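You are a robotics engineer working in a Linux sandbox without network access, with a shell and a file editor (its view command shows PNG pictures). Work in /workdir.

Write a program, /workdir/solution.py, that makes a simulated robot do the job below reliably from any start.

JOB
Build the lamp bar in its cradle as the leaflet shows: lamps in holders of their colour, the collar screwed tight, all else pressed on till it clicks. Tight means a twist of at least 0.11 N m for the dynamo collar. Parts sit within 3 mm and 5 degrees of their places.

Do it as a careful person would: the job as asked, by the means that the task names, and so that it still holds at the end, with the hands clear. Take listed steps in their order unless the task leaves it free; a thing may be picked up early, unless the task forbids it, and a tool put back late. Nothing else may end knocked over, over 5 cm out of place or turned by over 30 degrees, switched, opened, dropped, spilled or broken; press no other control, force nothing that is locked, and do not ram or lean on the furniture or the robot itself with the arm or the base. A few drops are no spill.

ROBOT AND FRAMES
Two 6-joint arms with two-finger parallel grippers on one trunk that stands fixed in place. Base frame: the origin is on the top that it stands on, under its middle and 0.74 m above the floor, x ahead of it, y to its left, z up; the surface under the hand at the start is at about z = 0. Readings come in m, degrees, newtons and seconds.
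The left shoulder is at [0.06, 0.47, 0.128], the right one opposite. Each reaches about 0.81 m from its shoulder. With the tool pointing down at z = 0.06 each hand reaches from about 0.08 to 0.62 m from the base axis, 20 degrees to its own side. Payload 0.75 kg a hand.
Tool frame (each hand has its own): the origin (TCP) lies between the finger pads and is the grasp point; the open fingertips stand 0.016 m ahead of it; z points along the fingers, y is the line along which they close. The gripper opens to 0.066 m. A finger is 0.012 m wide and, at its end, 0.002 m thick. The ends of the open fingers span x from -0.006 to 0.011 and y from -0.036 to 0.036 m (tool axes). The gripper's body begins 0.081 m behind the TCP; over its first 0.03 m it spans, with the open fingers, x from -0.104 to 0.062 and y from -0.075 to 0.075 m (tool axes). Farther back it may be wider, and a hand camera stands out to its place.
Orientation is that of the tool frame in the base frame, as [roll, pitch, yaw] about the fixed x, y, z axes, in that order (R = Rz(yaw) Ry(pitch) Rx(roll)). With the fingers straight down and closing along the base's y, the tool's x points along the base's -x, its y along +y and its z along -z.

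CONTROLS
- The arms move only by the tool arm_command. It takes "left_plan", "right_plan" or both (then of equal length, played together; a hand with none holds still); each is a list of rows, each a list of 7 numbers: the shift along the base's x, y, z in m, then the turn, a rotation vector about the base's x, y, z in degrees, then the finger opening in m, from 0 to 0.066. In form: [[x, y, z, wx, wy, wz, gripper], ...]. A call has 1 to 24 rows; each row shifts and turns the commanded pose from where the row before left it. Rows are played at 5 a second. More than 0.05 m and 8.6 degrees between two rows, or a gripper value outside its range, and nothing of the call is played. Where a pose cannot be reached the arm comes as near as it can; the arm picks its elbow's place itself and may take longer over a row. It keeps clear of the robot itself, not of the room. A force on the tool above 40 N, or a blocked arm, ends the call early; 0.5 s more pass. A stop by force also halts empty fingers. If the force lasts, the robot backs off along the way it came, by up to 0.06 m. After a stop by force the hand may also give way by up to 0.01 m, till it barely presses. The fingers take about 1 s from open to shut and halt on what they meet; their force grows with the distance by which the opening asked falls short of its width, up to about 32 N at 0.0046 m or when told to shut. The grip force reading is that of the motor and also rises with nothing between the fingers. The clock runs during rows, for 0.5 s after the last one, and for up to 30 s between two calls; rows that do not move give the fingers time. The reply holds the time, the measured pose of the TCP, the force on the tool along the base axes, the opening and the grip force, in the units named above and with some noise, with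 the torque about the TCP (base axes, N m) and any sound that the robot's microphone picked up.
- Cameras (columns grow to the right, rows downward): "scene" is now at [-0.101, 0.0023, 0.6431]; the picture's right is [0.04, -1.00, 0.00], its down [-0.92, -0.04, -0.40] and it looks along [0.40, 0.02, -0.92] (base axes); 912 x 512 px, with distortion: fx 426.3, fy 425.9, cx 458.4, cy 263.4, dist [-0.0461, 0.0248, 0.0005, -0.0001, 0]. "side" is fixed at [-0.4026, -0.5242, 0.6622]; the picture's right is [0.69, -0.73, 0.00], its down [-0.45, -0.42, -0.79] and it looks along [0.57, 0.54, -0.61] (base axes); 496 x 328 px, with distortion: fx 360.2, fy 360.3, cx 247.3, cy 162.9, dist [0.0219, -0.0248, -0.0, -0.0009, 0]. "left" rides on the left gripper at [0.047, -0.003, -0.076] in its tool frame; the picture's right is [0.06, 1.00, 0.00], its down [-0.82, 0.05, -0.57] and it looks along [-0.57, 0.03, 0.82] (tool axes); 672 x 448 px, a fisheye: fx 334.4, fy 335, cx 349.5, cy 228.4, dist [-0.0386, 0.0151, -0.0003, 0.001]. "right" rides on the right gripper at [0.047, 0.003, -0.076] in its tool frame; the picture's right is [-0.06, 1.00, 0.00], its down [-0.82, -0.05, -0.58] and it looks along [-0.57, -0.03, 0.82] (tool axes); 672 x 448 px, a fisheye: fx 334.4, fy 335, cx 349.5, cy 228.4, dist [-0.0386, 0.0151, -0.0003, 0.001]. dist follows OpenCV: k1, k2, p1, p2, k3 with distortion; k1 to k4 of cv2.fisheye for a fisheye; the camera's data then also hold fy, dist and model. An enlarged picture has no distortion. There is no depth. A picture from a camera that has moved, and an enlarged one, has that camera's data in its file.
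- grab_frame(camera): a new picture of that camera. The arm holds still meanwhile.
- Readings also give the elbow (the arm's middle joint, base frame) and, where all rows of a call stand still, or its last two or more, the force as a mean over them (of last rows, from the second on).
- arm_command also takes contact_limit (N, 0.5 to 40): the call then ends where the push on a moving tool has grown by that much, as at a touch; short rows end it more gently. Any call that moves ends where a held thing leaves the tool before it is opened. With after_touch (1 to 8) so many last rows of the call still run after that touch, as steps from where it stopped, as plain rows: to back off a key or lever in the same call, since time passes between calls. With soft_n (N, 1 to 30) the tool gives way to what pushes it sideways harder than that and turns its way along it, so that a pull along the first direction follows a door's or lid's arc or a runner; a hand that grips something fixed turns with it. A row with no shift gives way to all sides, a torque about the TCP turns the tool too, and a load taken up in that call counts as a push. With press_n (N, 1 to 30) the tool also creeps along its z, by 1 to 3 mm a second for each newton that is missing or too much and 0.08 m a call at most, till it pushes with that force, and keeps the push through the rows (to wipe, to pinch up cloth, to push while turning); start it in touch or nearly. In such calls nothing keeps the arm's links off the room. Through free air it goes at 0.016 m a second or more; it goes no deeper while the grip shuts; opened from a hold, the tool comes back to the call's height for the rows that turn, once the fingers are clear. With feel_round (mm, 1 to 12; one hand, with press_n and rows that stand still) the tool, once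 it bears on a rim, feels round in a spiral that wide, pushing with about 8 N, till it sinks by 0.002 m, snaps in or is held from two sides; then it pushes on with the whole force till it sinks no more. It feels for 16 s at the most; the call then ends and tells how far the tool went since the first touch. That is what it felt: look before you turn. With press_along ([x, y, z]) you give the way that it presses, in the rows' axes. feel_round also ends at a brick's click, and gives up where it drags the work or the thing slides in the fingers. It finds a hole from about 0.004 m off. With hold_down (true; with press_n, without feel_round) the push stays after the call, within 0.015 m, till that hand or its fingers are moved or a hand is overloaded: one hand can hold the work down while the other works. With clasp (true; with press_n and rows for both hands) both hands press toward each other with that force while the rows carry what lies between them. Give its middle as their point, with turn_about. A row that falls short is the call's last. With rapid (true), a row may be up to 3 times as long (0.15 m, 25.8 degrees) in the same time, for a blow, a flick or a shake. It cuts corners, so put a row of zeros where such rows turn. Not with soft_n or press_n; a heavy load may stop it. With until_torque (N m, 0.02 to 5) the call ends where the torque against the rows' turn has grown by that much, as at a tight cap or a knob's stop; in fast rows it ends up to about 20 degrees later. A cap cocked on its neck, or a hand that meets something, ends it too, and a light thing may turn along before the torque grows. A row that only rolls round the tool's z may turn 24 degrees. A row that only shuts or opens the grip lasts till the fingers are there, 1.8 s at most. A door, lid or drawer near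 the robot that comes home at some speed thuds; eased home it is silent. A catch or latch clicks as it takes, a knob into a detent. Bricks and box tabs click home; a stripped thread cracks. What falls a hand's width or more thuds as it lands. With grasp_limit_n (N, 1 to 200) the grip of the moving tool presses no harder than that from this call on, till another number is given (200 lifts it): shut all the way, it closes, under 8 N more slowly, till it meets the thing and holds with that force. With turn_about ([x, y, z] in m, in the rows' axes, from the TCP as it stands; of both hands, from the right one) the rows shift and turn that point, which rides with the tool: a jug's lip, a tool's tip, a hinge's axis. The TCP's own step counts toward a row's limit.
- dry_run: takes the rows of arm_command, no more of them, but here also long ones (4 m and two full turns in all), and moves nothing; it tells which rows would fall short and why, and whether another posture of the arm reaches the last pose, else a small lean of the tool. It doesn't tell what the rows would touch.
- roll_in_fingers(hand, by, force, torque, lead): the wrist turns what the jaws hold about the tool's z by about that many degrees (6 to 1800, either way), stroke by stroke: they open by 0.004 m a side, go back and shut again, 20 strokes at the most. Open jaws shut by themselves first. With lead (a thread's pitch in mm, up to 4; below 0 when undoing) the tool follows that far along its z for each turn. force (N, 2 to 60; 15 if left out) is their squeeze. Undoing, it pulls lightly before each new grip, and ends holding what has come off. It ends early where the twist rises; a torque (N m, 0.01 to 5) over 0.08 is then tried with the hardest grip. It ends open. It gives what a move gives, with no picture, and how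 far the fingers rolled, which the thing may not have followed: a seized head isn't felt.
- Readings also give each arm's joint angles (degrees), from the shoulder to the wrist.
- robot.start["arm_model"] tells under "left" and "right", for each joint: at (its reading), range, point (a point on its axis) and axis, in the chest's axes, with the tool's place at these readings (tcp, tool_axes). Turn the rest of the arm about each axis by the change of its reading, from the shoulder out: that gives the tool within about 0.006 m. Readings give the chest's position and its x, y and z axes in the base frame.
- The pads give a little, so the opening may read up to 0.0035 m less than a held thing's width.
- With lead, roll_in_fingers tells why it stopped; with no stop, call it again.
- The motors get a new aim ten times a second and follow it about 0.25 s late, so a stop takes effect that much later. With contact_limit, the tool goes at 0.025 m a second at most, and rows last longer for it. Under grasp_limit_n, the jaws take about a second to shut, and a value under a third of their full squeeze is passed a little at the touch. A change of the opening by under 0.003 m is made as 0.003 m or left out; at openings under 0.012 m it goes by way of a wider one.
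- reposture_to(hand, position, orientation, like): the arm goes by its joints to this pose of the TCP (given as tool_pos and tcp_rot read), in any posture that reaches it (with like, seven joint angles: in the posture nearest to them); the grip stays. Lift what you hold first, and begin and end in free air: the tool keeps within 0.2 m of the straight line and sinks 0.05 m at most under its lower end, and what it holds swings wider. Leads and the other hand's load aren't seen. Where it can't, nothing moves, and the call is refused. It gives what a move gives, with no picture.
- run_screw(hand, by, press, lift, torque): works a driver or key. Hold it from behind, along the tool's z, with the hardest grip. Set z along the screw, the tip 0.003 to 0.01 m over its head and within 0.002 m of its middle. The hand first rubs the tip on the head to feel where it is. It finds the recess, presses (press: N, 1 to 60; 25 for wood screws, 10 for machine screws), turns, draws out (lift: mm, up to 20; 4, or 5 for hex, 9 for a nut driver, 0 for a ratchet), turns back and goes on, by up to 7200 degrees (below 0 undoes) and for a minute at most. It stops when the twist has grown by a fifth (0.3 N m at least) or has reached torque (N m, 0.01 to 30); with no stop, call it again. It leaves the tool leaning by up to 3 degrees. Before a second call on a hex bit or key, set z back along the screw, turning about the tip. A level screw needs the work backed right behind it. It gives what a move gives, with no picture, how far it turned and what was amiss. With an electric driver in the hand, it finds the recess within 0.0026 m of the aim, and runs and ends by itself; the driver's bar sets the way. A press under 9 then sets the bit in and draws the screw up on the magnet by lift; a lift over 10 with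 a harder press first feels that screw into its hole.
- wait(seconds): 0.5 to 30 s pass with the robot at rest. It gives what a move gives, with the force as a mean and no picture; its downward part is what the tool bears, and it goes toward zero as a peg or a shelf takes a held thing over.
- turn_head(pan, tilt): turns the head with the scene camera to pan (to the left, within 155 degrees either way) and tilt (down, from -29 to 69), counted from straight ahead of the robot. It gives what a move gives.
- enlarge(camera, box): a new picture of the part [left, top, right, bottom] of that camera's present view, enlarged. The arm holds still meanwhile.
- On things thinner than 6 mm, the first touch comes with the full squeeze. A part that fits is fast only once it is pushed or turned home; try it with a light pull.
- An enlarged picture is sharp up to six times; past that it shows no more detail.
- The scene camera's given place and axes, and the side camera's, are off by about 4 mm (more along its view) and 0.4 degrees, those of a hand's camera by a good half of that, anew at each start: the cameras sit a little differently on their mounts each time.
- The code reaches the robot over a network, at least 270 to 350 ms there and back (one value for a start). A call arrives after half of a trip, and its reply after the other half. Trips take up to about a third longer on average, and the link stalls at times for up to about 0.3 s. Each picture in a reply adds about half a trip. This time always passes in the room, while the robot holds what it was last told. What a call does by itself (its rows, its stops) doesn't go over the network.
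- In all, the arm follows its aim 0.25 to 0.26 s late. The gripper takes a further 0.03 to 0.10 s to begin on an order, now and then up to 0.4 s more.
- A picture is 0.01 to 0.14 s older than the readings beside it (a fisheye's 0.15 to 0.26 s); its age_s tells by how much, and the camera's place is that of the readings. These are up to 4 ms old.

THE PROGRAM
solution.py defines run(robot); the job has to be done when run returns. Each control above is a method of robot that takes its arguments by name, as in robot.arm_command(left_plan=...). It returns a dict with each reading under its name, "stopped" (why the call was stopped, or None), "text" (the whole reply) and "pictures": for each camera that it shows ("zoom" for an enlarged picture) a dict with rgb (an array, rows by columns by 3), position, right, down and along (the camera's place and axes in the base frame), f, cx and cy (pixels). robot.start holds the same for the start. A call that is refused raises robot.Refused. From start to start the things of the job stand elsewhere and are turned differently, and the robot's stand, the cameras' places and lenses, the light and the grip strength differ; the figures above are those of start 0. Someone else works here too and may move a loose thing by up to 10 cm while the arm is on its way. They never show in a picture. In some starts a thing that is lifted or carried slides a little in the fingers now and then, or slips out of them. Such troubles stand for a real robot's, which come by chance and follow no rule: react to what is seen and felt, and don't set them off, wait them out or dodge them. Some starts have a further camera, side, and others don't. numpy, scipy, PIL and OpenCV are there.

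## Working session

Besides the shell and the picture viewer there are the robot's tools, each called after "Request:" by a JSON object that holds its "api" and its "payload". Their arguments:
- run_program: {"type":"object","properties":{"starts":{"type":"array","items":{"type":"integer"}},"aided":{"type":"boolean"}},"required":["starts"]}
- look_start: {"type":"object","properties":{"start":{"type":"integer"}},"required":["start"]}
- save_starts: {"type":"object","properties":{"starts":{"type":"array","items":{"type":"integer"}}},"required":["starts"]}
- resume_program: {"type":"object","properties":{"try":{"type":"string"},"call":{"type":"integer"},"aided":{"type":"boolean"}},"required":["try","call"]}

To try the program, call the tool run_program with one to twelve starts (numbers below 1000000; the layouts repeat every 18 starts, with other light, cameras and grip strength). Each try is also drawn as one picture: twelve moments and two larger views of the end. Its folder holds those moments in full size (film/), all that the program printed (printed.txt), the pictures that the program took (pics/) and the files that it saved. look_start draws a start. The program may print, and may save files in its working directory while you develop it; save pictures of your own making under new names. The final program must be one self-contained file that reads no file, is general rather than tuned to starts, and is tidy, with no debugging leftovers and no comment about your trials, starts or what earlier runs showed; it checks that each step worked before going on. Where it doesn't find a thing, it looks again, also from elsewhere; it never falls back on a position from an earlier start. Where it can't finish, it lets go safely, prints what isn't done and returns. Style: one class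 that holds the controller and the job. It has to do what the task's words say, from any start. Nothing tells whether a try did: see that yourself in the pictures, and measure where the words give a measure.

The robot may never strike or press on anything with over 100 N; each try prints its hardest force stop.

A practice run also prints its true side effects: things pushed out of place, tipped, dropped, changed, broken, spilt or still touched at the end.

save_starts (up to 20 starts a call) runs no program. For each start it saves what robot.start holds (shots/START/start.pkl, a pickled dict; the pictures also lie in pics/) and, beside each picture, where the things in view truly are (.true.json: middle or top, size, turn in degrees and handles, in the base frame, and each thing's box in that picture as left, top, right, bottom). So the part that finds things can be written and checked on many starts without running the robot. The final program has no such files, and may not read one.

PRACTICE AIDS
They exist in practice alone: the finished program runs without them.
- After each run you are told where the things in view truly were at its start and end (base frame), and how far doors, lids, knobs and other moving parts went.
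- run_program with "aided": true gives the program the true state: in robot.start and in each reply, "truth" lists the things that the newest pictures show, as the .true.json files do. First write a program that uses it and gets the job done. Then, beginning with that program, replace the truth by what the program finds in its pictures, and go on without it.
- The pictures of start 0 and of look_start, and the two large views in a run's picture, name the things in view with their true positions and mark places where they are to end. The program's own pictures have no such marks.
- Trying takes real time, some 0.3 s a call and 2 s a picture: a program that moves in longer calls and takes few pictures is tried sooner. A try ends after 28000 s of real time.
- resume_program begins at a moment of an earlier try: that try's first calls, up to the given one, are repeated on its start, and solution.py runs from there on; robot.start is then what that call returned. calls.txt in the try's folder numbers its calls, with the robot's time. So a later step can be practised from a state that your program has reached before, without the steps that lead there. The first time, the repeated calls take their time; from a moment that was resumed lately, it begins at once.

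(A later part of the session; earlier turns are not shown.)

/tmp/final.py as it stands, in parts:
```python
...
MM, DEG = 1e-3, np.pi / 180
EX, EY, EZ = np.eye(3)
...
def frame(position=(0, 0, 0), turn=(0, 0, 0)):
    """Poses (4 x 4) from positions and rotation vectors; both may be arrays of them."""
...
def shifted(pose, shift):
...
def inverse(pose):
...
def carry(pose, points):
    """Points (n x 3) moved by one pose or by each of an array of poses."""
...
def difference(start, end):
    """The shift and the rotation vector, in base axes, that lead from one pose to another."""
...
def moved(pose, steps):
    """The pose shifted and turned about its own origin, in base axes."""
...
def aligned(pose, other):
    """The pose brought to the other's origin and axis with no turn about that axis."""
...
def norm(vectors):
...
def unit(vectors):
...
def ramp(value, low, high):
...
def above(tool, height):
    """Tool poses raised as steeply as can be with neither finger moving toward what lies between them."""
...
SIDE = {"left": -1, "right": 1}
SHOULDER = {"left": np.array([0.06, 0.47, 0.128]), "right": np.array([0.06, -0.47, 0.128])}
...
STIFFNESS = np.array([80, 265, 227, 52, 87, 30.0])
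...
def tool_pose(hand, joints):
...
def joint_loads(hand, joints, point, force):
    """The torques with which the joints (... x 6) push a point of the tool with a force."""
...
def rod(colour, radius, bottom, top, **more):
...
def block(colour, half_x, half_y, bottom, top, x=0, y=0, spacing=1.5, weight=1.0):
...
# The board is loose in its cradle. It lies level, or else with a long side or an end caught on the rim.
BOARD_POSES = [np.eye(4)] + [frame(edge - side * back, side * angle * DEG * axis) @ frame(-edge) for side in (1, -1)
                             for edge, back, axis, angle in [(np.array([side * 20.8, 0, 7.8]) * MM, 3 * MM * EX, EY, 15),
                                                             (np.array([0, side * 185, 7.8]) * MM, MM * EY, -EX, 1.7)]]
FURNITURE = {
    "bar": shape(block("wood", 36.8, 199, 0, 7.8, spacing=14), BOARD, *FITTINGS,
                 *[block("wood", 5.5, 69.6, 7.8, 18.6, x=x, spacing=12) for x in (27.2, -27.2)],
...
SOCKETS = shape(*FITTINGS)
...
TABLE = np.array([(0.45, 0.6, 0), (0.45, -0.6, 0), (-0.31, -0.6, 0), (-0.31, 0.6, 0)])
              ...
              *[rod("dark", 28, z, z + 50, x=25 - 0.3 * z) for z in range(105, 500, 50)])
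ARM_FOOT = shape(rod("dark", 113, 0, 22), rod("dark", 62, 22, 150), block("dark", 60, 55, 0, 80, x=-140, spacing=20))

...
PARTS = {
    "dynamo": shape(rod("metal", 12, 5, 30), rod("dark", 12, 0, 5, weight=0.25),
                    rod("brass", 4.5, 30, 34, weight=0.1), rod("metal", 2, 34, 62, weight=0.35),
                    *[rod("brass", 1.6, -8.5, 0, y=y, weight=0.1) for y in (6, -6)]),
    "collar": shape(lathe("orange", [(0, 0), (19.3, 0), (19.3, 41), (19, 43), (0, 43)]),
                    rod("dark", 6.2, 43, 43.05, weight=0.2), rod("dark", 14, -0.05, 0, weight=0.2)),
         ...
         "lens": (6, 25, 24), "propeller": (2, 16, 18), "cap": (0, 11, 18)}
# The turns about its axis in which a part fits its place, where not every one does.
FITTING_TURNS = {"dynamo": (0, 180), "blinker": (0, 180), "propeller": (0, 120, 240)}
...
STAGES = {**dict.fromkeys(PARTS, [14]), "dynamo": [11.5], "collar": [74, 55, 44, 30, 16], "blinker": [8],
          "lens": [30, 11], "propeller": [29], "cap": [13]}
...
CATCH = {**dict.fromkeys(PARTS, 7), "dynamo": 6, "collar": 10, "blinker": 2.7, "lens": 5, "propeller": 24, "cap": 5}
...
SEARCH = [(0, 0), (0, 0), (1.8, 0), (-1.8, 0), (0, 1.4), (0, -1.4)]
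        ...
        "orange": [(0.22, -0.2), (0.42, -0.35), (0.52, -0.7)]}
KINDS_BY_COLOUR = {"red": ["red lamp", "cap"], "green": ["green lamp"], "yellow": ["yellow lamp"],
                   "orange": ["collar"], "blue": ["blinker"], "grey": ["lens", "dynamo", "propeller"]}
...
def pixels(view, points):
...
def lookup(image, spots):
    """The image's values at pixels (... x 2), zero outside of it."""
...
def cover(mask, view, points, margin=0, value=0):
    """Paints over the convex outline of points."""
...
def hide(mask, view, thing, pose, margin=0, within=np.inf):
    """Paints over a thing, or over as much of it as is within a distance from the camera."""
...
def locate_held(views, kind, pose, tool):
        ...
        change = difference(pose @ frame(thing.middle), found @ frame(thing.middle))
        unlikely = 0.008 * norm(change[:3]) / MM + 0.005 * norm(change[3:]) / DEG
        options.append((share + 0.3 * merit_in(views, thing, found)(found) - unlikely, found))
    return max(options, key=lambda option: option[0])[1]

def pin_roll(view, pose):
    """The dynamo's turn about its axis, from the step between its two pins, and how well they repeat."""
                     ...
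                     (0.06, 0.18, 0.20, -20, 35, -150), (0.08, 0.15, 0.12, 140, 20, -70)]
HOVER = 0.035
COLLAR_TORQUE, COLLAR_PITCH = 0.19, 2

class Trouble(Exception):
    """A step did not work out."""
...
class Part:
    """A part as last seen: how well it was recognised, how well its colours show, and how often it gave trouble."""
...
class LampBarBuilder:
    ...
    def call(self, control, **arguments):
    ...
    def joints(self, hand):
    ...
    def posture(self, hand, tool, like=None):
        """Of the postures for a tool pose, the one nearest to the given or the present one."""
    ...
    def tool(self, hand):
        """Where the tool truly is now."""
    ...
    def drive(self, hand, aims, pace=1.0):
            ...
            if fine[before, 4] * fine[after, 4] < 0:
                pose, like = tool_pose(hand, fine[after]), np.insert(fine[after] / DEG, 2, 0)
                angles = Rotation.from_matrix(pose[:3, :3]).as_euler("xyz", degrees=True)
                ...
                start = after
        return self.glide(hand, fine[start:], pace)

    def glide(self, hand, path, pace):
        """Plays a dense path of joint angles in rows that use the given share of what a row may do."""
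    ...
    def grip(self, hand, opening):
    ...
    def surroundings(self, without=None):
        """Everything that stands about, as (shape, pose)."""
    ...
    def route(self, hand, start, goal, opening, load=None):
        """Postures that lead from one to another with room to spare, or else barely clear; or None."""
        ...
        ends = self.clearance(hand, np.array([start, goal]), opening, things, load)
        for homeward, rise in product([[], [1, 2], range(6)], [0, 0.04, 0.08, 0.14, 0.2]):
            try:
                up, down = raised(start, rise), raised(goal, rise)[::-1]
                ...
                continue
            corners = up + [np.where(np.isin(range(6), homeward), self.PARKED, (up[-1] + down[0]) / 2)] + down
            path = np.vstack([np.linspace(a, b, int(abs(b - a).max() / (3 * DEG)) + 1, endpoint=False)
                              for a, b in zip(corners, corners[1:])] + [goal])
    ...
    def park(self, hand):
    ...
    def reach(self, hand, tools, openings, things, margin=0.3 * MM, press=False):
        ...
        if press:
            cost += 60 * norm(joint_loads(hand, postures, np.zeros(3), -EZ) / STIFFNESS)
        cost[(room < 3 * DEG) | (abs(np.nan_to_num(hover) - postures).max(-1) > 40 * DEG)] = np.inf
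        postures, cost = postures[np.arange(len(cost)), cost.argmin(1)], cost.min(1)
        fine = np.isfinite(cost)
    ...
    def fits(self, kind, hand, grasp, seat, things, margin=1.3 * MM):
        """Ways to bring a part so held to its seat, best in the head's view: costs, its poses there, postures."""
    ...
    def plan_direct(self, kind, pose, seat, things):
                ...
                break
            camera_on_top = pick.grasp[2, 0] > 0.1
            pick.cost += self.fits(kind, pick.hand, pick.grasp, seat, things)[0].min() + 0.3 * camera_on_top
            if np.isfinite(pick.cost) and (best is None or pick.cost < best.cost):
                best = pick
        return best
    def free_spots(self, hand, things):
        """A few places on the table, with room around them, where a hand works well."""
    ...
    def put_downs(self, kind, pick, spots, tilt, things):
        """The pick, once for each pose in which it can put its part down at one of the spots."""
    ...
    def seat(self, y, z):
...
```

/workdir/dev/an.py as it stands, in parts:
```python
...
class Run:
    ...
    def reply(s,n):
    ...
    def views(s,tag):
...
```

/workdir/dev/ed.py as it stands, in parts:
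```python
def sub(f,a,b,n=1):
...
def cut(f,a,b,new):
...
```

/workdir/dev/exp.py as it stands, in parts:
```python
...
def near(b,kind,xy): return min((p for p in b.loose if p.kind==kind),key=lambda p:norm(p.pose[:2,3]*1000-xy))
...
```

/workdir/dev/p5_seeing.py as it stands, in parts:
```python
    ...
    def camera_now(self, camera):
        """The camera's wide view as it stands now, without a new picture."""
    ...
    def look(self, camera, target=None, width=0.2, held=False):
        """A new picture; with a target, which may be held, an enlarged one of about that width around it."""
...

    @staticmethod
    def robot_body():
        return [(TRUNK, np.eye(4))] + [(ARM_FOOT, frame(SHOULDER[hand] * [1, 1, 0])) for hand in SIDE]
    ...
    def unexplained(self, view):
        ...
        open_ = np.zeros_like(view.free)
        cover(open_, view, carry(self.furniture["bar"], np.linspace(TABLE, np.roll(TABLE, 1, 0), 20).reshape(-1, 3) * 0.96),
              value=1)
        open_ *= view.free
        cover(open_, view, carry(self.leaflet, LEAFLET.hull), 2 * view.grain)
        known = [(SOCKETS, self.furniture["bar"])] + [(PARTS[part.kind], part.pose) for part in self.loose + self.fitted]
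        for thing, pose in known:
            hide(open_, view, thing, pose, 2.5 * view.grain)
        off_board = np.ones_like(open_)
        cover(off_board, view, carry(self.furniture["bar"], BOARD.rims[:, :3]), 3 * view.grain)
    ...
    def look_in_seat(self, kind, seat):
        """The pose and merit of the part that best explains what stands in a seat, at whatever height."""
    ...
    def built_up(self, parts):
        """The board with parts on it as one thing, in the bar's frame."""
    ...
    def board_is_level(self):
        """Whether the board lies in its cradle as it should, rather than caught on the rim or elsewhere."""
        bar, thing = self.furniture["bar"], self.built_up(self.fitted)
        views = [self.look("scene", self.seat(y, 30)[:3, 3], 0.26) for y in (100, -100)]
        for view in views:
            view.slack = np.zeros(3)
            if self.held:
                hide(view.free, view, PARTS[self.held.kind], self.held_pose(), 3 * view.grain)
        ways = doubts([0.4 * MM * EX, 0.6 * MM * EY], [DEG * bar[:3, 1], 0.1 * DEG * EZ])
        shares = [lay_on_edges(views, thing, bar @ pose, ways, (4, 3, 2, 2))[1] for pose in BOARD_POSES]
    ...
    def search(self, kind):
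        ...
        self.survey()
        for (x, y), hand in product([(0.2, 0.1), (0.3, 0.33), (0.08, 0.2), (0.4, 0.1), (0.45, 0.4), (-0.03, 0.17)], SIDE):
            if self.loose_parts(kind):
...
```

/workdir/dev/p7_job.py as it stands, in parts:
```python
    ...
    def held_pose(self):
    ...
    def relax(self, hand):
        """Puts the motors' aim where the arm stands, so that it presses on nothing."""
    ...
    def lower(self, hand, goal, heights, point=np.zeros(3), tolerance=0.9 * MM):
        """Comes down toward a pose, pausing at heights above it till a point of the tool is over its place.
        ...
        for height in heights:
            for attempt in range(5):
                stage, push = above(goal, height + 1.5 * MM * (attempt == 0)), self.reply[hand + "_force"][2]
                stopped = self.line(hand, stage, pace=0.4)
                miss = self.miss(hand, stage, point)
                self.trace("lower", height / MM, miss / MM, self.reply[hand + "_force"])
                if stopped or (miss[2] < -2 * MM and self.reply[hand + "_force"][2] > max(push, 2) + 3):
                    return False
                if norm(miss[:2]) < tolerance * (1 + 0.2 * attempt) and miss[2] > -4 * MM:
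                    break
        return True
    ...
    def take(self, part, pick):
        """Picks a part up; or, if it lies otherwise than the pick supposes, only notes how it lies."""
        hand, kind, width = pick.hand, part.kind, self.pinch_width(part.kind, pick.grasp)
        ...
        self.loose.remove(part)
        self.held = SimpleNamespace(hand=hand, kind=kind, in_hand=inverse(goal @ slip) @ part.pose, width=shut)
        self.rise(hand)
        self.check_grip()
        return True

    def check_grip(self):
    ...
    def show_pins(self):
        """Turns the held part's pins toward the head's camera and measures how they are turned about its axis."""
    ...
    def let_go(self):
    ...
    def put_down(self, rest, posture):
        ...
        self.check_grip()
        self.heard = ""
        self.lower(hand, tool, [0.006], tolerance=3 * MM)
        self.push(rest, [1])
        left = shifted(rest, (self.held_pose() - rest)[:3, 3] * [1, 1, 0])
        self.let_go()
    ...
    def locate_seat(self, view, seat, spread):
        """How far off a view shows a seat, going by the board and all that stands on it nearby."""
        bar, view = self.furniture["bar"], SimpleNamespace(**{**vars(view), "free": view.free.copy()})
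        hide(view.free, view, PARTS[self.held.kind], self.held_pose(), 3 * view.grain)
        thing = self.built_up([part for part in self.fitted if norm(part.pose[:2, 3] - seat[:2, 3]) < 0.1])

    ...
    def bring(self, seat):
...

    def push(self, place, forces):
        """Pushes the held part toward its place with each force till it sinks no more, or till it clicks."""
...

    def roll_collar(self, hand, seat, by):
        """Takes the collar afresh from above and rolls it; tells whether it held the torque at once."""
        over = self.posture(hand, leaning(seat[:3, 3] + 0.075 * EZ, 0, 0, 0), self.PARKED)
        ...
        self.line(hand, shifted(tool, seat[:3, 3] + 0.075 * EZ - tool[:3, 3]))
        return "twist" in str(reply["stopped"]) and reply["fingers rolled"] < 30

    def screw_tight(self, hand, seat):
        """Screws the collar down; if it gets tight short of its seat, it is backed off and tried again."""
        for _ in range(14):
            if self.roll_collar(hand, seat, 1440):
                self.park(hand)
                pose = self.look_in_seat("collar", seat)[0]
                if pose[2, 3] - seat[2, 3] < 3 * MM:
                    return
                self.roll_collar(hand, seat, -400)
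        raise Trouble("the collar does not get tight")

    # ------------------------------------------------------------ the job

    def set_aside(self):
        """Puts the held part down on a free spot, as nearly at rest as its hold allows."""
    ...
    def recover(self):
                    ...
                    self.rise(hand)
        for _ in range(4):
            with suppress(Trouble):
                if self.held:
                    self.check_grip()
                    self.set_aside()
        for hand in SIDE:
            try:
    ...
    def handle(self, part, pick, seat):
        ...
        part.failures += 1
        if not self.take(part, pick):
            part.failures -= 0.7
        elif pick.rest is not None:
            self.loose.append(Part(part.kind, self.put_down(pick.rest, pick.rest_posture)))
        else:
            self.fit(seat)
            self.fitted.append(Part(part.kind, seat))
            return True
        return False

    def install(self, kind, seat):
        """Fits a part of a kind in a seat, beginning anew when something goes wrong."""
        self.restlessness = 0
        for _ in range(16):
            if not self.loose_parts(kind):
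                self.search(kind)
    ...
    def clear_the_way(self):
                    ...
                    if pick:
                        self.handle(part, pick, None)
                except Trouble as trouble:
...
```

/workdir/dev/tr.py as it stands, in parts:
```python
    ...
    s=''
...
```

View /tmp/a.png

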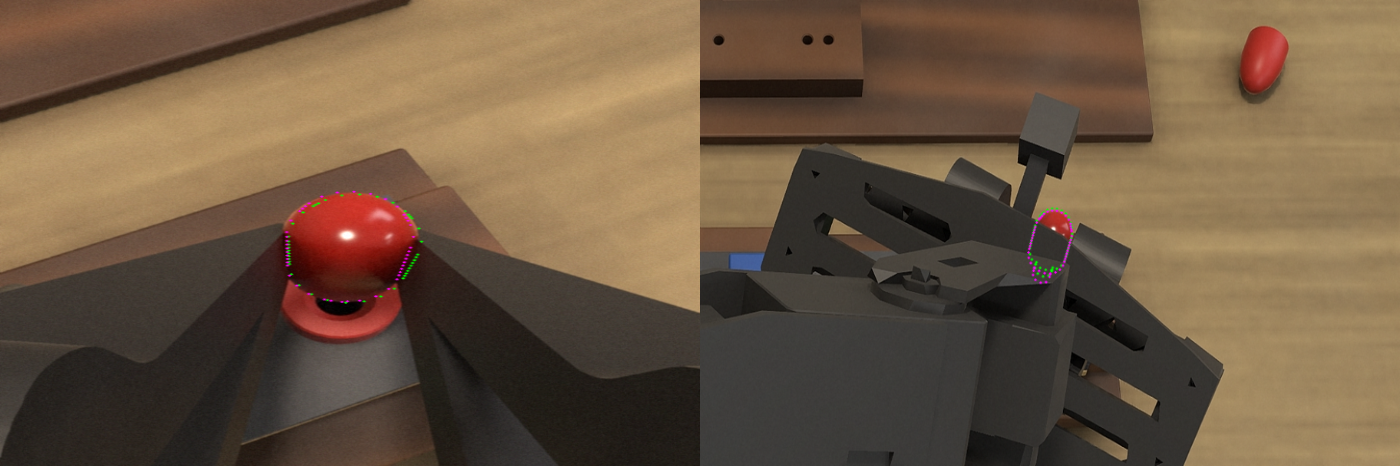

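```bash
cd /workdir/dev
python - <<'EOF'
from ed import *
sub('p2_shapes.py','rod("dark", 62, 22, 150), block("dark", 60, 55, 0, 80, x=-140, spacing=20))','rod("dark", 90, 22, 130), rod("dark", 62, 130, 150),\n                 block("dark", 60, 55, 0, 80, x=-140, spacing=20))')
cut('p2_shapes.py','BOARD_POSES = ','FURNITURE = ','''BOARD_POSES = [np.eye(4)] + [
    frame(edge - side * back, side * angle * DEG * axis) @ frame(-edge) for side in (1, -1)
    for edge, back, axis, angle in [(np.array([side * 20.8, 0, 7.8]) * MM, 3 * MM * EX, EY, 15),
                                    (np.array([0, side * 185, 7.8]) * MM, MM * EY, -EX, 1.7)]]
''')
sub('p3_vision.py','''        unlikely = 0.008 * norm(change[:3]) / MM + 0.005 * norm(change[3:]) / DEG
''','''        unlikely = 0.008 * norm(change[:3]) / MM + 0.005 * norm(change[3:]) / DEG + 0.06 * bool(options)
''')
sub('p3_vision.py','''def pin_roll(''','''def followed(before, after, points, step):
    """What share of a step some points have made between two views."""
    shares, first = np.linspace(0, 1, 11), pixels(before, points)
    spots = pixels(after, points + np.outer(shares, step)[:, None])
    seen = lookup(before.free, first) * lookup(after.free, spots).min(0)
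    return shares[np.argmin(norm(lookup(after.smooth, spots) - lookup(before.smooth, first)) @ seen)]


def pin_roll(''')
# drive / route
cut('p4_control.py','''                pose, like = tool_pose(hand, fine[after])''','''        return self.glide(hand, fine[start:], pace)''','''                if self.glide(hand, fine[start:before + 1], pace):
                    return self.reply["stopped"]
                start = after if self.reposture(hand, fine[after]) else before
                if self.reply["stopped"]:
                    return self.reply["stopped"]
''')
sub('p4_control.py','''    def glide(self''','''    def reposture(self, hand, joints):
        """Has the arm go to a posture by its joints; tells whether it agreed to."""
        pose, like = tool_pose(hand, joints), np.insert(joints / DEG, 2, 0).tolist()
        angles = Rotation.from_matrix(pose[:3, :3]).as_euler("xyz", degrees=True).tolist()
        with suppress(Trouble):
            self.call("reposture_to", hand=hand, position=pose[:3, 3].tolist(), orientation=angles, like=like)
            return True
        return False

    def glide(self''')
sub('p4_control.py','''        for homeward, rise in product([[], [1, 2], range(6)], [0, 0.04, 0.08, 0.14, 0.2]):
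''','''        detours = [([], [0.5]), ([1, 2], [0.5]), (range(6), [0.5]), ([1, 2], [0, 1]), (range(1, 6), [0, 1])]
        for (homeward, shares), rise in product(detours, [0, 0.04, 0.08, 0.14, 0.2]):
''')
sub('p4_control.py','''            corners = up + [np.where(np.isin(range(6), homeward), self.PARKED, (up[-1] + down[0]) / 2)] + down
''','''            between = up[-1] + np.outer(shares, down[0] - up[-1])
            corners = up + list(np.where(np.isin(range(6), homeward), self.PARKED, between)) + down
''')
# seeing: long lines
cut('p5_seeing.py','''        cover(open_, view, carry(self.furniture["bar"], np.linspace(TABLE''','''        open_ *= view.free''','''        edge = 0.96 * np.linspace(TABLE, np.roll(TABLE, 1, 0), 20).reshape(-1, 3)
        cover(open_, view, carry(self.furniture["bar"], edge), value=1)
''')
cut('p5_seeing.py','''        known = [(SOCKETS''','''        off_board = ''','''        hide(open_, view, SOCKETS, self.furniture["bar"], 2.5 * view.grain)
        for part in self.loose + self.fitted:
            hide(open_, view, PARTS[part.kind], part.pose, 2.5 * view.grain)
''')
sub('p5_seeing.py','''        for (x, y), hand in product([(0.2, 0.1), (0.3, 0.33), (0.08, 0.2), (0.4, 0.1), (0.45, 0.4), (-0.03, 0.17)], SIDE):''','''        for (x, y), hand in product(LOOKOUTS, SIDE):''')
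sub('p4_control.py','''HOVER = 0.035''','''# Where the left hand looks from in search of a part; the right one does so from across.
LOOKOUTS = [(0.2, 0.1), (0.3, 0.33), (0.08, 0.2), (0.4, 0.1), (0.45, 0.4), (-0.03, 0.17)]
HOVER = 0.035''')
# planning
sub('p6_plan.py','''            cost += 60 * norm(joint_loads(hand, postures, np.zeros(3), -EZ) / STIFFNESS)
''','''            cost += 60 * norm(joint_loads(hand, postures, np.zeros(3), -EZ) / STIFFNESS)
            cost += 4 * ramp(norm(tools[:, None, :2, 3] - SHOULDER[hand][:2]), 0.54, 0.62)
''')
sub('p6_plan.py','''            camera_on_top = pick.grasp[2, 0] > 0.1
            pick.cost += self.fits(kind, pick.hand, pick.grasp, seat, things)[0].min() + 0.3 * camera_on_top
''','''            pick.cost += self.fits(kind, pick.hand, pick.grasp, seat, things)[0].min()
            pick.cost += TOP_VIEW_COST[kind] * (pick.grasp[2, 0] > 0.1)
''')
sub('p2_shapes.py','''# The turns about its axis''','''# How much worse each part's hold is measured when the hand's camera sees it from the top, not from the side.
TOP_VIEW_COST = {**dict.fromkeys(PARTS, 1.2), "lens": 0.6, "dynamo": 0.3, "collar": 0, "propeller": 0.3}
# The turns about its axis''')
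# job
sub('p7_job.py','''        self.held = SimpleNamespace(hand=hand, kind=kind, in_hand=inverse(goal @ slip) @ part.pose, width=shut)
        self.rise(hand)
        self.check_grip()
        return True
''','''        self.held = SimpleNamespace(hand=hand, kind=kind, in_hand=inverse(goal @ slip) @ part.pose, width=shut,
                                    origin=(part.pose, pick.posture))
        self.heard = ""
        return True
''')
sub('p7_job.py','"""Picks a part up; or, if','"""Takes hold of a part; or, if')
sub('p7_job.py','''        self.heard = ""
        self.lower(hand, tool, [0.006]''','''        self.lower(hand, tool, [0.006]''')
sub('p7_job.py','''        self.push(rest, [1])
''','''        self.heard = ""
        self.push(rest, [1])
''')
sub('p7_job.py','''        bar, view = self.furniture["bar"], SimpleNamespace(**{**vars(view), "free": view.free.copy()})
        hide(view.free, view, PARTS[self.held.kind], self.held_pose(), 3 * view.grain)
''','''        bar, view = self.furniture["bar"], self.without_held(view)
''')
sub('p5_seeing.py','''        views = [self.look("scene", self.seat(y, 30)[:3, 3], 0.26) for y in (100, -100)]
        for view in views:
            view.slack = np.zeros(3)
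            if self.held:
                hide(view.free, view, PARTS[self.held.kind], self.held_pose(), 3 * view.grain)
''','''        views = [self.without_held(self.look("scene", self.seat(y, 30)[:3, 3], 0.26)) for y in (100, -100)]
        for view in views:
            view.slack = np.zeros(3)
''')
sub('p5_seeing.py','''    @staticmethod
    def robot_body():''','''    def without_held(self, view):
        """A copy of a view in which what the held part hides is marked, too."""
        view = SimpleNamespace(**{**vars(view), "free": view.free.copy()})
        if self.held:
            hide(view.free, view, PARTS[self.held.kind], self.held_pose(), 3 * view.grain)
        return view

    @staticmethod
    def robot_body():''')
cut('p7_job.py','    def push(self, place','    def roll_collar(','''    def clicked(self):
        """Whether more has snapped in than has come undone."""
        return self.heard.count("snap") > self.heard.count("pop")

    def push(self, place, forces):
        """Pushes the held part toward its place with each force till it sinks no more, or till it clicks."""
        for force in forces:
            for _ in range(12):
                height = self.height_over(place)
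                if self.clicked() or height < -5 * MM:
                    return
                self.bear(shifted(place, max(height - 4 * MM, -2 * MM) * EZ), force)
                if self.height_over(place) > height - 2 * MM:
                    break

    def enter(self, place):
        """Lowers the held part, pushing harder only while it sinks; tells whether it has found its way in."""
        held = self.held
        self.lower(held.hand, place @ inverse(held.in_hand), np.array(STAGES[held.kind]) * MM, held.in_hand[:3, 3])
        for force in 1, 4, 8:
            height = self.height_over(place)
            self.push(place, [force])
            if self.clicked() or self.height_over(place) < CATCH[held.kind] * MM:
                return True
            if self.height_over(place) > height - 0.3 * MM:
                break
        self.relax(held.hand)
        return self.height_over(place) < CATCH[held.kind] * MM

    def ease(self):
        """Opens the fingers a little and shuts them again, so that a part wedged in its seat can straighten."""
        self.relax(self.held.hand)
        self.grip(self.held.hand, self.held.width + 0.005)
        self.grip(self.held.hand, 0)
        self.trace("ease", self.reply[self.held.hand + "_gripper_width"] / MM)
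        self.check_grip()

    def press_home(self, place):
        """Pushes ever harder, then again with an eased grip and rocking the part; tells whether it clicked."""
        forces = [7, 12, 17, 23, 29, 32]
        self.push(place, forces if self.held.kind == "propeller" else forces[:3])
        if not self.clicked():
            self.ease()
            place, closing = shifted(self.held_pose(), -2 * MM * EZ), self.tool(self.held.hand)[:3, 1]
            self.push(place, forces)
            for axis, sign in product([EZ, closing, np.cross(EZ, closing)], (1, -1)):
                self.push(moved(place, np.append(np.zeros(3), sign * 3 * DEG * axis)), [31])
        if not self.clicked():
            self.ease()
        return self.clicked()

    def withdraw(self, place):
        """Draws the held part back in small steps; stops, and tells so with False, if the board comes along."""
        hand, thing = self.held.hand, self.built_up(self.fitted)
        points = carry(self.furniture["bar"], np.vstack([solid.rims[:, :3] for solid in thing.solids]))
        points = points[norm(points - place[:3, 3]) < 0.11]
        view = self.without_held(self.look(hand))
        for _ in range(20):
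            start = self.held_pose()
            if self.height_over(place) > (STAGES[self.held.kind][0] + 3) * MM:
                break
            self.rise(hand, 5 * MM)
            before, view, step = view, self.without_held(self.look(hand)), (self.held_pose() - start)[:3, 3]
            self.trace("withdraw", self.height_over(place) / MM, step / MM, followed(before, view, points, step))
            if followed(before, view, points, step) * step[2] > 2.5 * MM:
                return False
        return True

    def pull_out(self, place):
        """Takes the held part out of its seat and tells whether it came; one that holds fast is pressed home."""
        place = shifted(place, (self.held_pose() - place)[:3, 3] * [1, 1, 0])
        for _ in range(2):
            if self.withdraw(place):
                return True
            if self.press_home(place):
                break
        return False

    def fit(self, seat):
        """Sets the held part into its seat till it clicks, or the collar onto its thread."""
        held = self.held
        if held.kind == "dynamo":
            self.show_pins()
        for along, across in SEARCH:
            place, self.heard = self.bring(seat), ""
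            sight = unit((place[:3, 3] - self.camera_now(held.hand).pose[:3, 3]) * [1, 1, 0])
            trial = shifted(place, (along * sight + across * np.cross(EZ, sight)) * MM)
            self.trace("try", along, across, sight)
            if (self.enter(trial) and (held.kind == "collar" or self.press_home(trial))) or not self.pull_out(trial):
                self.trace("seated", difference(place, self.held_pose()) / ([MM] * 3 + [DEG] * 3), self.heard)
                return
            self.rise(held.hand, 0.008)
            self.check_grip()
            if not self.board_is_level():
                raise Trouble("the board has come up in its cradle")
        raise Trouble(f"the {held.kind} does not go into its seat")

''')
sub('p7_job.py','"""Takes the collar afresh from above and rolls it; tells whether it held the torque at once."""','"""Takes the collar afresh from above and rolls it; tells how many degrees, and whether it got tight."""')
sub('p7_job.py','''        return "twist" in str(reply["stopped"]) and reply["fingers rolled"] < 30
''','''        return reply["fingers rolled"], "twist" in str(reply["stopped"])
''')
cut('p7_job.py','    def screw_tight(','    # ------------------------------------------------------------ the job','''    def screw_tight(self, hand, seat):
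        """Screws the collar down till it holds the torque at once; if that comes too soon, it is backed off."""
        total = 0
        for _ in range(14):
            rolled, tight = self.roll_collar(hand, seat, 1440)
            total += rolled
            if tight and rolled < 30:
                self.park(hand)
                if total > 0.75 * COLLAR_THREAD or self.look_in_seat("collar", seat)[0][2, 3] < seat[2, 3] + 3 * MM:
                    return
                total = max(total + self.roll_collar(hand, seat, -400)[0], 0)
        raise Trouble("the collar does not get tight")

''')
sub('p4_control.py','COLLAR_TORQUE, COLLAR_PITCH = 0.19, 2','# The collar: the torque asked (N m), its thread\'s pitch (mm) and its thread\'s length (degrees).\nCOLLAR_TORQUE, COLLAR_PITCH, COLLAR_THREAD = 0.19, 2, 1080')
sub('p7_job.py','''        for _ in range(4):
            with suppress(Trouble):
                if self.held:
                    self.check_grip()
                    self.set_aside()
''','''        for attempt in range(5):
            with suppress(Trouble):
                if self.held:
                    self.check_grip()
                    if attempt == 2:
                        self.put_down(*self.held.origin)
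                    else:
                        self.set_aside()
''')
cut('p7_job.py','''        if not self.take(part, pick):
            part.failures -= 0.7''','''    def install(''','''        if not self.take(part, pick):
            part.failures -= 0.7
            return False
        if norm(part.pose[:2, 3] - seat[:2, 3]) > 4 * MM or self.pull_out(aligned(part.pose, seat)):
            self.rise(pick.hand)
            self.check_grip()
            if pick.rest is not None:
                self.loose.append(Part(part.kind, self.put_down(pick.rest, pick.rest_posture)))
                return False
            self.fit(seat)
        self.fitted.append(Part(part.kind, seat))
        self.let_go()
        return True

''')
sub('p7_job.py','self.handle(part, pick, None)','self.handle(part, pick, seats[part.kind])')
EOF
sh build.sh; python final.py /tmp/final.py; export OMP_NUM_THREADS=1; python - <<'EOF'
from an import *
import time
R=Run('035_start6'); b=R.b; b.reply=R.reply(313); b.opening={'left':.066,'right':0}
p=near(b,'yellow lamp',[319,156]); b.loose.remove(p); T=R.tool(312,'right'); b.reply=R.reply(313)
b.held=SimpleNamespace(hand='right',kind='yellow lamp',in_hand=inverse(T)@p.pose,width=.0129)
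pick=SimpleNamespace(cost=0,hand='right',grasp=inverse(b.held.in_hand)); things=b.surroundings()
op=b.put_downs('yellow lamp',pick,b.free_spots('right',things),90*DEG,things)
for o in sorted(op,key=lambda o:o.cost)[:6]:
    t=time.time(); g=b.posture('right',above(o.rest@pick.grasp,HOVER),o.rest_posture)
    r=b.route('right',b.joints('right'),g,.013,carry(b.held.in_hand,PARTS['yellow lamp'].cloud))
    print(round(o.cost,2),o.rest[:2,3],(g/DEG).round(),r and len(r),round(time.time()-t,1))
EOF
```

```text
0.42 [-0.09 -0.11] [119.  37.  80. -15. 106. 158.] 3 1.1
0.84 [-0.05 -0.17] [118.  26. 100. -14.  98. 161.] 3 0.8
1.17 [-0.09 -0.24] [131.  20. 110. -13.  94. 163.] 10 0.4
1.37 [-0.08 -0.23] [ 110.   21.  109. -166.  -93.   13.] None 0.8
```

```bash
cd /workdir; cat solution.py; cat dev/from.txt; ls runs | tail -8; wc -l dev/p*.py; cat dev/exp.py
```

```text
import sys
sys.path.insert(0, '/workdir/dev')
from exp import *


def run(robot):
    whole(robot)
032_start4
032_start5
033_start0
034_start0
035_start1
035_start2
035_start6
035_start7
   222 dev/p1_geo.py
   209 dev/p2_shapes.py
   299 dev/p3_vision.py
   260 dev/p4_control.py
   378 dev/p5_seeing.py
   211 dev/p6_plan.py
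   462 dev/p7_job.py
    11 dev/plot.py
    45 dev/prof.py
  2097 total
import sys,time,pickle,os
from core import *
np.set_printoptions(precision=2, suppress=True, linewidth=170)
KEYS='errors fixes scene_error table_hue furniture leaflet loose fitted held aim opening mount'.split()
def tilt_of(pose): return np.arctan2(norm(pose[:2, 2]), pose[2, 2])
def dump(b,f):
    pickle.dump({k:getattr(b,k) for k in KEYS},open(f,'wb'))
def restore(b,f):
    for k,v in pickle.load(open(f,'rb')).items(): setattr(b,k,v)
def begin(robot,f=None):
    b=LampBarBuilder(robot)
    for h in SIDE: b.follow(h,[b.PARKED])
    b.call('turn_head',pan=0,tilt=63)
    if f:
        aim=b.aim; restore(b,f); b.aim=aim; b.look('scene')
    return b
def say(b,h,tag=''):
    r=b.reply; T=b.tool(h)
    print(tag,'t',r['clock'],'p',T[:3,3]*1000,'F',r[h+'_force'],'w',r[h+'_gripper_width'],r['stopped'],flush=True)
def extra(r): return ' | '.join(l for l in r['text'].split('\n') if not l.startswith(('left_','right_','chest','head','clock')))
class Counter:
    """Counts the calls, so that a checkpoint knows its call number."""
    def __init__(s,robot,n=0): s.r=robot; s.n=n; s.start=robot.start; s.Refused=robot.Refused; s.log=open('log.pkl','wb'); s.note=lambda:None
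    def __getattr__(s,k):
        f=getattr(s.r,k)
        def g(**a):
            s.n+=1; r=f(**a)
            pickle.dump((s.n,k,a,{x:y for x,y in r.items() if x not in('pictures','text')},extra(r),s.note()),s.log); s.log.flush()
            return r
        return g
def slim(v):
    if hasattr(v,'maps'): v.maps=None
def checkpoint(b,name,**more):
    d={k:v for k,v in b.__dict__.items() if k not in('robot','prepare')}
    d['wide']={k:SimpleNamespace(**{a:x for a,x in vars(v).items() if a not in('maps','soft','smooth')}) for k,v in d['wide'].items()}
    pickle.dump((b.robot.n,d,more),open(name+'.ck','wb')); print('CHECKPOINT',name,b.robot.n,flush=True)
def watch(b): b.robot.note=lambda:({h:b.aim[h].copy() for h in SIDE},{h:np.array(b.strain[h]) for h in SIDE},b.held and b.held.kind)
def resume(robot,f):
    n,d,more=pickle.load(open('/workdir/runs/'+f+'.ck','rb'))
    b=LampBarBuilder.__new__(LampBarBuilder); b.__dict__.update(d); b.robot=Counter(robot,n); b.__dict__.setdefault('strain',dict.fromkeys(SIDE,0)); watch(b)
    for p in b.loose: p.__dict__.setdefault('failures',0)
    return b,SimpleNamespace(**more)
def near(b,kind,xy): return min((p for p in b.loose if p.kind==kind),key=lambda p:norm(p.pose[:2,3]*1000-xy))
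def draw(v,thing,pose,im=None,col=(255,0,255),r=12):
    im=v.rgb.copy() if im is None else im
    P,_,_=outline(thing,(inverse(pose)@v.pose)[:3,3])
    for u in pixels(v,carry(pose,P)): cv2.circle(im,tuple(int(a*16) for a in np.clip(u,-9,2000)),r,col,-1,cv2.LINE_AA,4)
    return im
SHOTS=[]
def shot(im,f='m.png',n=3,w=520):
    SHOTS.append(cv2.resize(im,(w,w*2//3),interpolation=cv2.INTER_AREA)); H,W=SHOTS[0].shape[:2]
    o=np.zeros((H*((len(SHOTS)+n-1)//n),W*n,3),np.uint8)
    for k,i in enumerate(SHOTS): o[k//n*H:k//n*H+H,k%n*W:k%n*W+W]=i
    cv2.imwrite(f,o[...,::-1])
def six(a,b):
    d=difference(a,b); return np.append(d[:3]*1000,d[3:]/DEG)
def keep(v,name,**more):
    pickle.dump((SimpleNamespace(**{k:x for k,x in v.__dict__.items() if k not in('maps','smooth')}),more),open(name+'.view','wb'))
def stash(self,tag,v,*a):
    d={k:x for k,x in v.__dict__.items() if k not in('maps','smooth','soft','rgb','free')}; os.makedirs('v',exist_ok=True)
    pickle.dump((d,cv2.imencode('.png',v.rgb)[1],cv2.imencode('.png',np.uint8(v.free))[1],self.table_hue[v.camera],dict(self.furniture,n=self.robot.n),[x for x in a if not hasattr(x,'solids')]),open(f'v/{len(TILES):03d}_{tag}.pkl','wb'))
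def unstash(f):
    d,rgb,free,hue,fur,a=pickle.load(open(f,'rb')); v=SimpleNamespace(**d); v.rgb=cv2.imdecode(rgb,-1); v.free=np.float32(cv2.imdecode(free,-1))
    v.smooth=cv2.GaussianBlur(v.rgb.astype(np.float32),(0,0),0.8); v.maps=colour_maps(v,hue,v.grain); v.soft=cv2.GaussianBlur(v.smooth,(0,0),0.3*v.grain)
    if v.grain>5: v.smooth=cv2.GaussianBlur(v.smooth,(0,0),0.6*v.blur)
    b=LampBarBuilder.__new__(LampBarBuilder); b.n=fur.pop('n',0); b.furniture=fur; return b,v,a
def trace(self,tag,*a):
    if a and hasattr(a[0],'rgb'): stash(self,tag,*a)
    if tag=='seat':
        v,th,pose,seat=a[:4]; im=draw(v,th,pose,r=8); u=pixels(v,seat[:3,3]); im=cv2.getRectSubPix(im,(260,260),tuple(map(float,np.clip(u,130,np.array(v.rgb.shape[1::-1])-130))))
        tile(im,f'{len(TILES)} {tag}'); print(f'  #{len(TILES)-1}',tag,*[np.round(x,2) for x in a[4:]],flush=True)
    elif a and hasattr(a[0],'rgb'):
        v,k,pose,prior=a[:4]; th=PARTS[k]; im=draw(v,th,pose,r=int(10+v.grain)); u=pixels(v,(pose@[*th.middle,1])[:3])
        r=int(v.grain*1000*min(1.5*norm(th.hull-th.middle).max(),0.06))+5; im=cv2.getRectSubPix(im,(2*r,2*r),tuple(map(float,np.clip(u,0,v.rgb.shape[1::-1]))))
        tile(im,f'{len(TILES)} {tag}')
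        if tag!='hold2': print(f'  #{len(TILES)-1}',tag,v.camera,k,six(prior@frame(th.middle),pose@frame(th.middle)).round(1),*[np.round(x,2) for x in a[4:]],flush=True)
    else: print(' ',round(self.reply['clock']),tag,*[np.round(x,3 if np.ndim(x)==0 else 1) if isinstance(x,(float,np.ndarray,list)) else x for x in a],flush=True)
TILES=[]
def tile(im,txt='',n=6,w=260):
    im=cv2.resize(im,(w,w),interpolation=cv2.INTER_AREA); cv2.putText(im,txt,(2,14),0,0.5,(255,255,0)); TILES.append(im)
    k0=(len(TILES)-1)//36*36; T=TILES[k0:]; o=np.zeros((w*((len(T)+n-1)//n),w*n,3),np.uint8)
    for k,i in enumerate(T): o[k//n*w:k//n*w+w,k%n*w:k%n*w+w]=i
    cv2.imwrite(f't{k0//36}.png',o[...,::-1])
LampBarBuilder.trace=trace
def push(b,place,Fs):
    for F in Fs:
        z=(b.tool(b.held.hand)@b.held.in_hand)[2,3]-place[2,3]
        if b.bear(shifted(place,max(z-3*MM,0)*EZ),F): return True
def peek(b,cam,p,w=0.1):
    v=b.look(cam,p,w); H,W=v.rgb.shape[:2]; tile(v.rgb[:,(W-H)//2:(W+H)//2],cam); return v

class Dev(LampBarBuilder):
    def install(self,kind,seat):
        if getattr(self,'skip',0): self.skip-=1; return
        checkpoint(self,'s%02d'%len(self.fitted)); print('  cpu %.0f'%time.process_time()); return super().install(kind,seat)
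    def start_over(self,kind,seat,trouble):
        import traceback
        if not isinstance(trouble,Trouble): print(''.join(traceback.format_exception(trouble))[-700:])
        return super().start_over(kind,seat,trouble)
def whole(robot):
    import io,contextlib
    f=open('trace.txt','w',buffering=1)
    try:
        with contextlib.redirect_stdout(f):
            if robot.start['clock']>0:
                b,m=resume(robot,open('/workdir/dev/from.txt').read().strip()); b.__class__=Dev; b.prepare=lambda:None
                b.skip=len(b.fitted); b.build()
            else:
                b=Dev(Counter(robot)); watch(b); b.build()
    finally:
        f.close(); L=open('trace.txt').read().split('\n')
        print('\n'.join(l for l in L if l and not l.startswith((' ','CHECK')))[-900:]); print('tries',sum(' try ' in l for l in L),'picks',sum(' == ' in l for l in L))cat: dev/from.txt: No such file or directory
```

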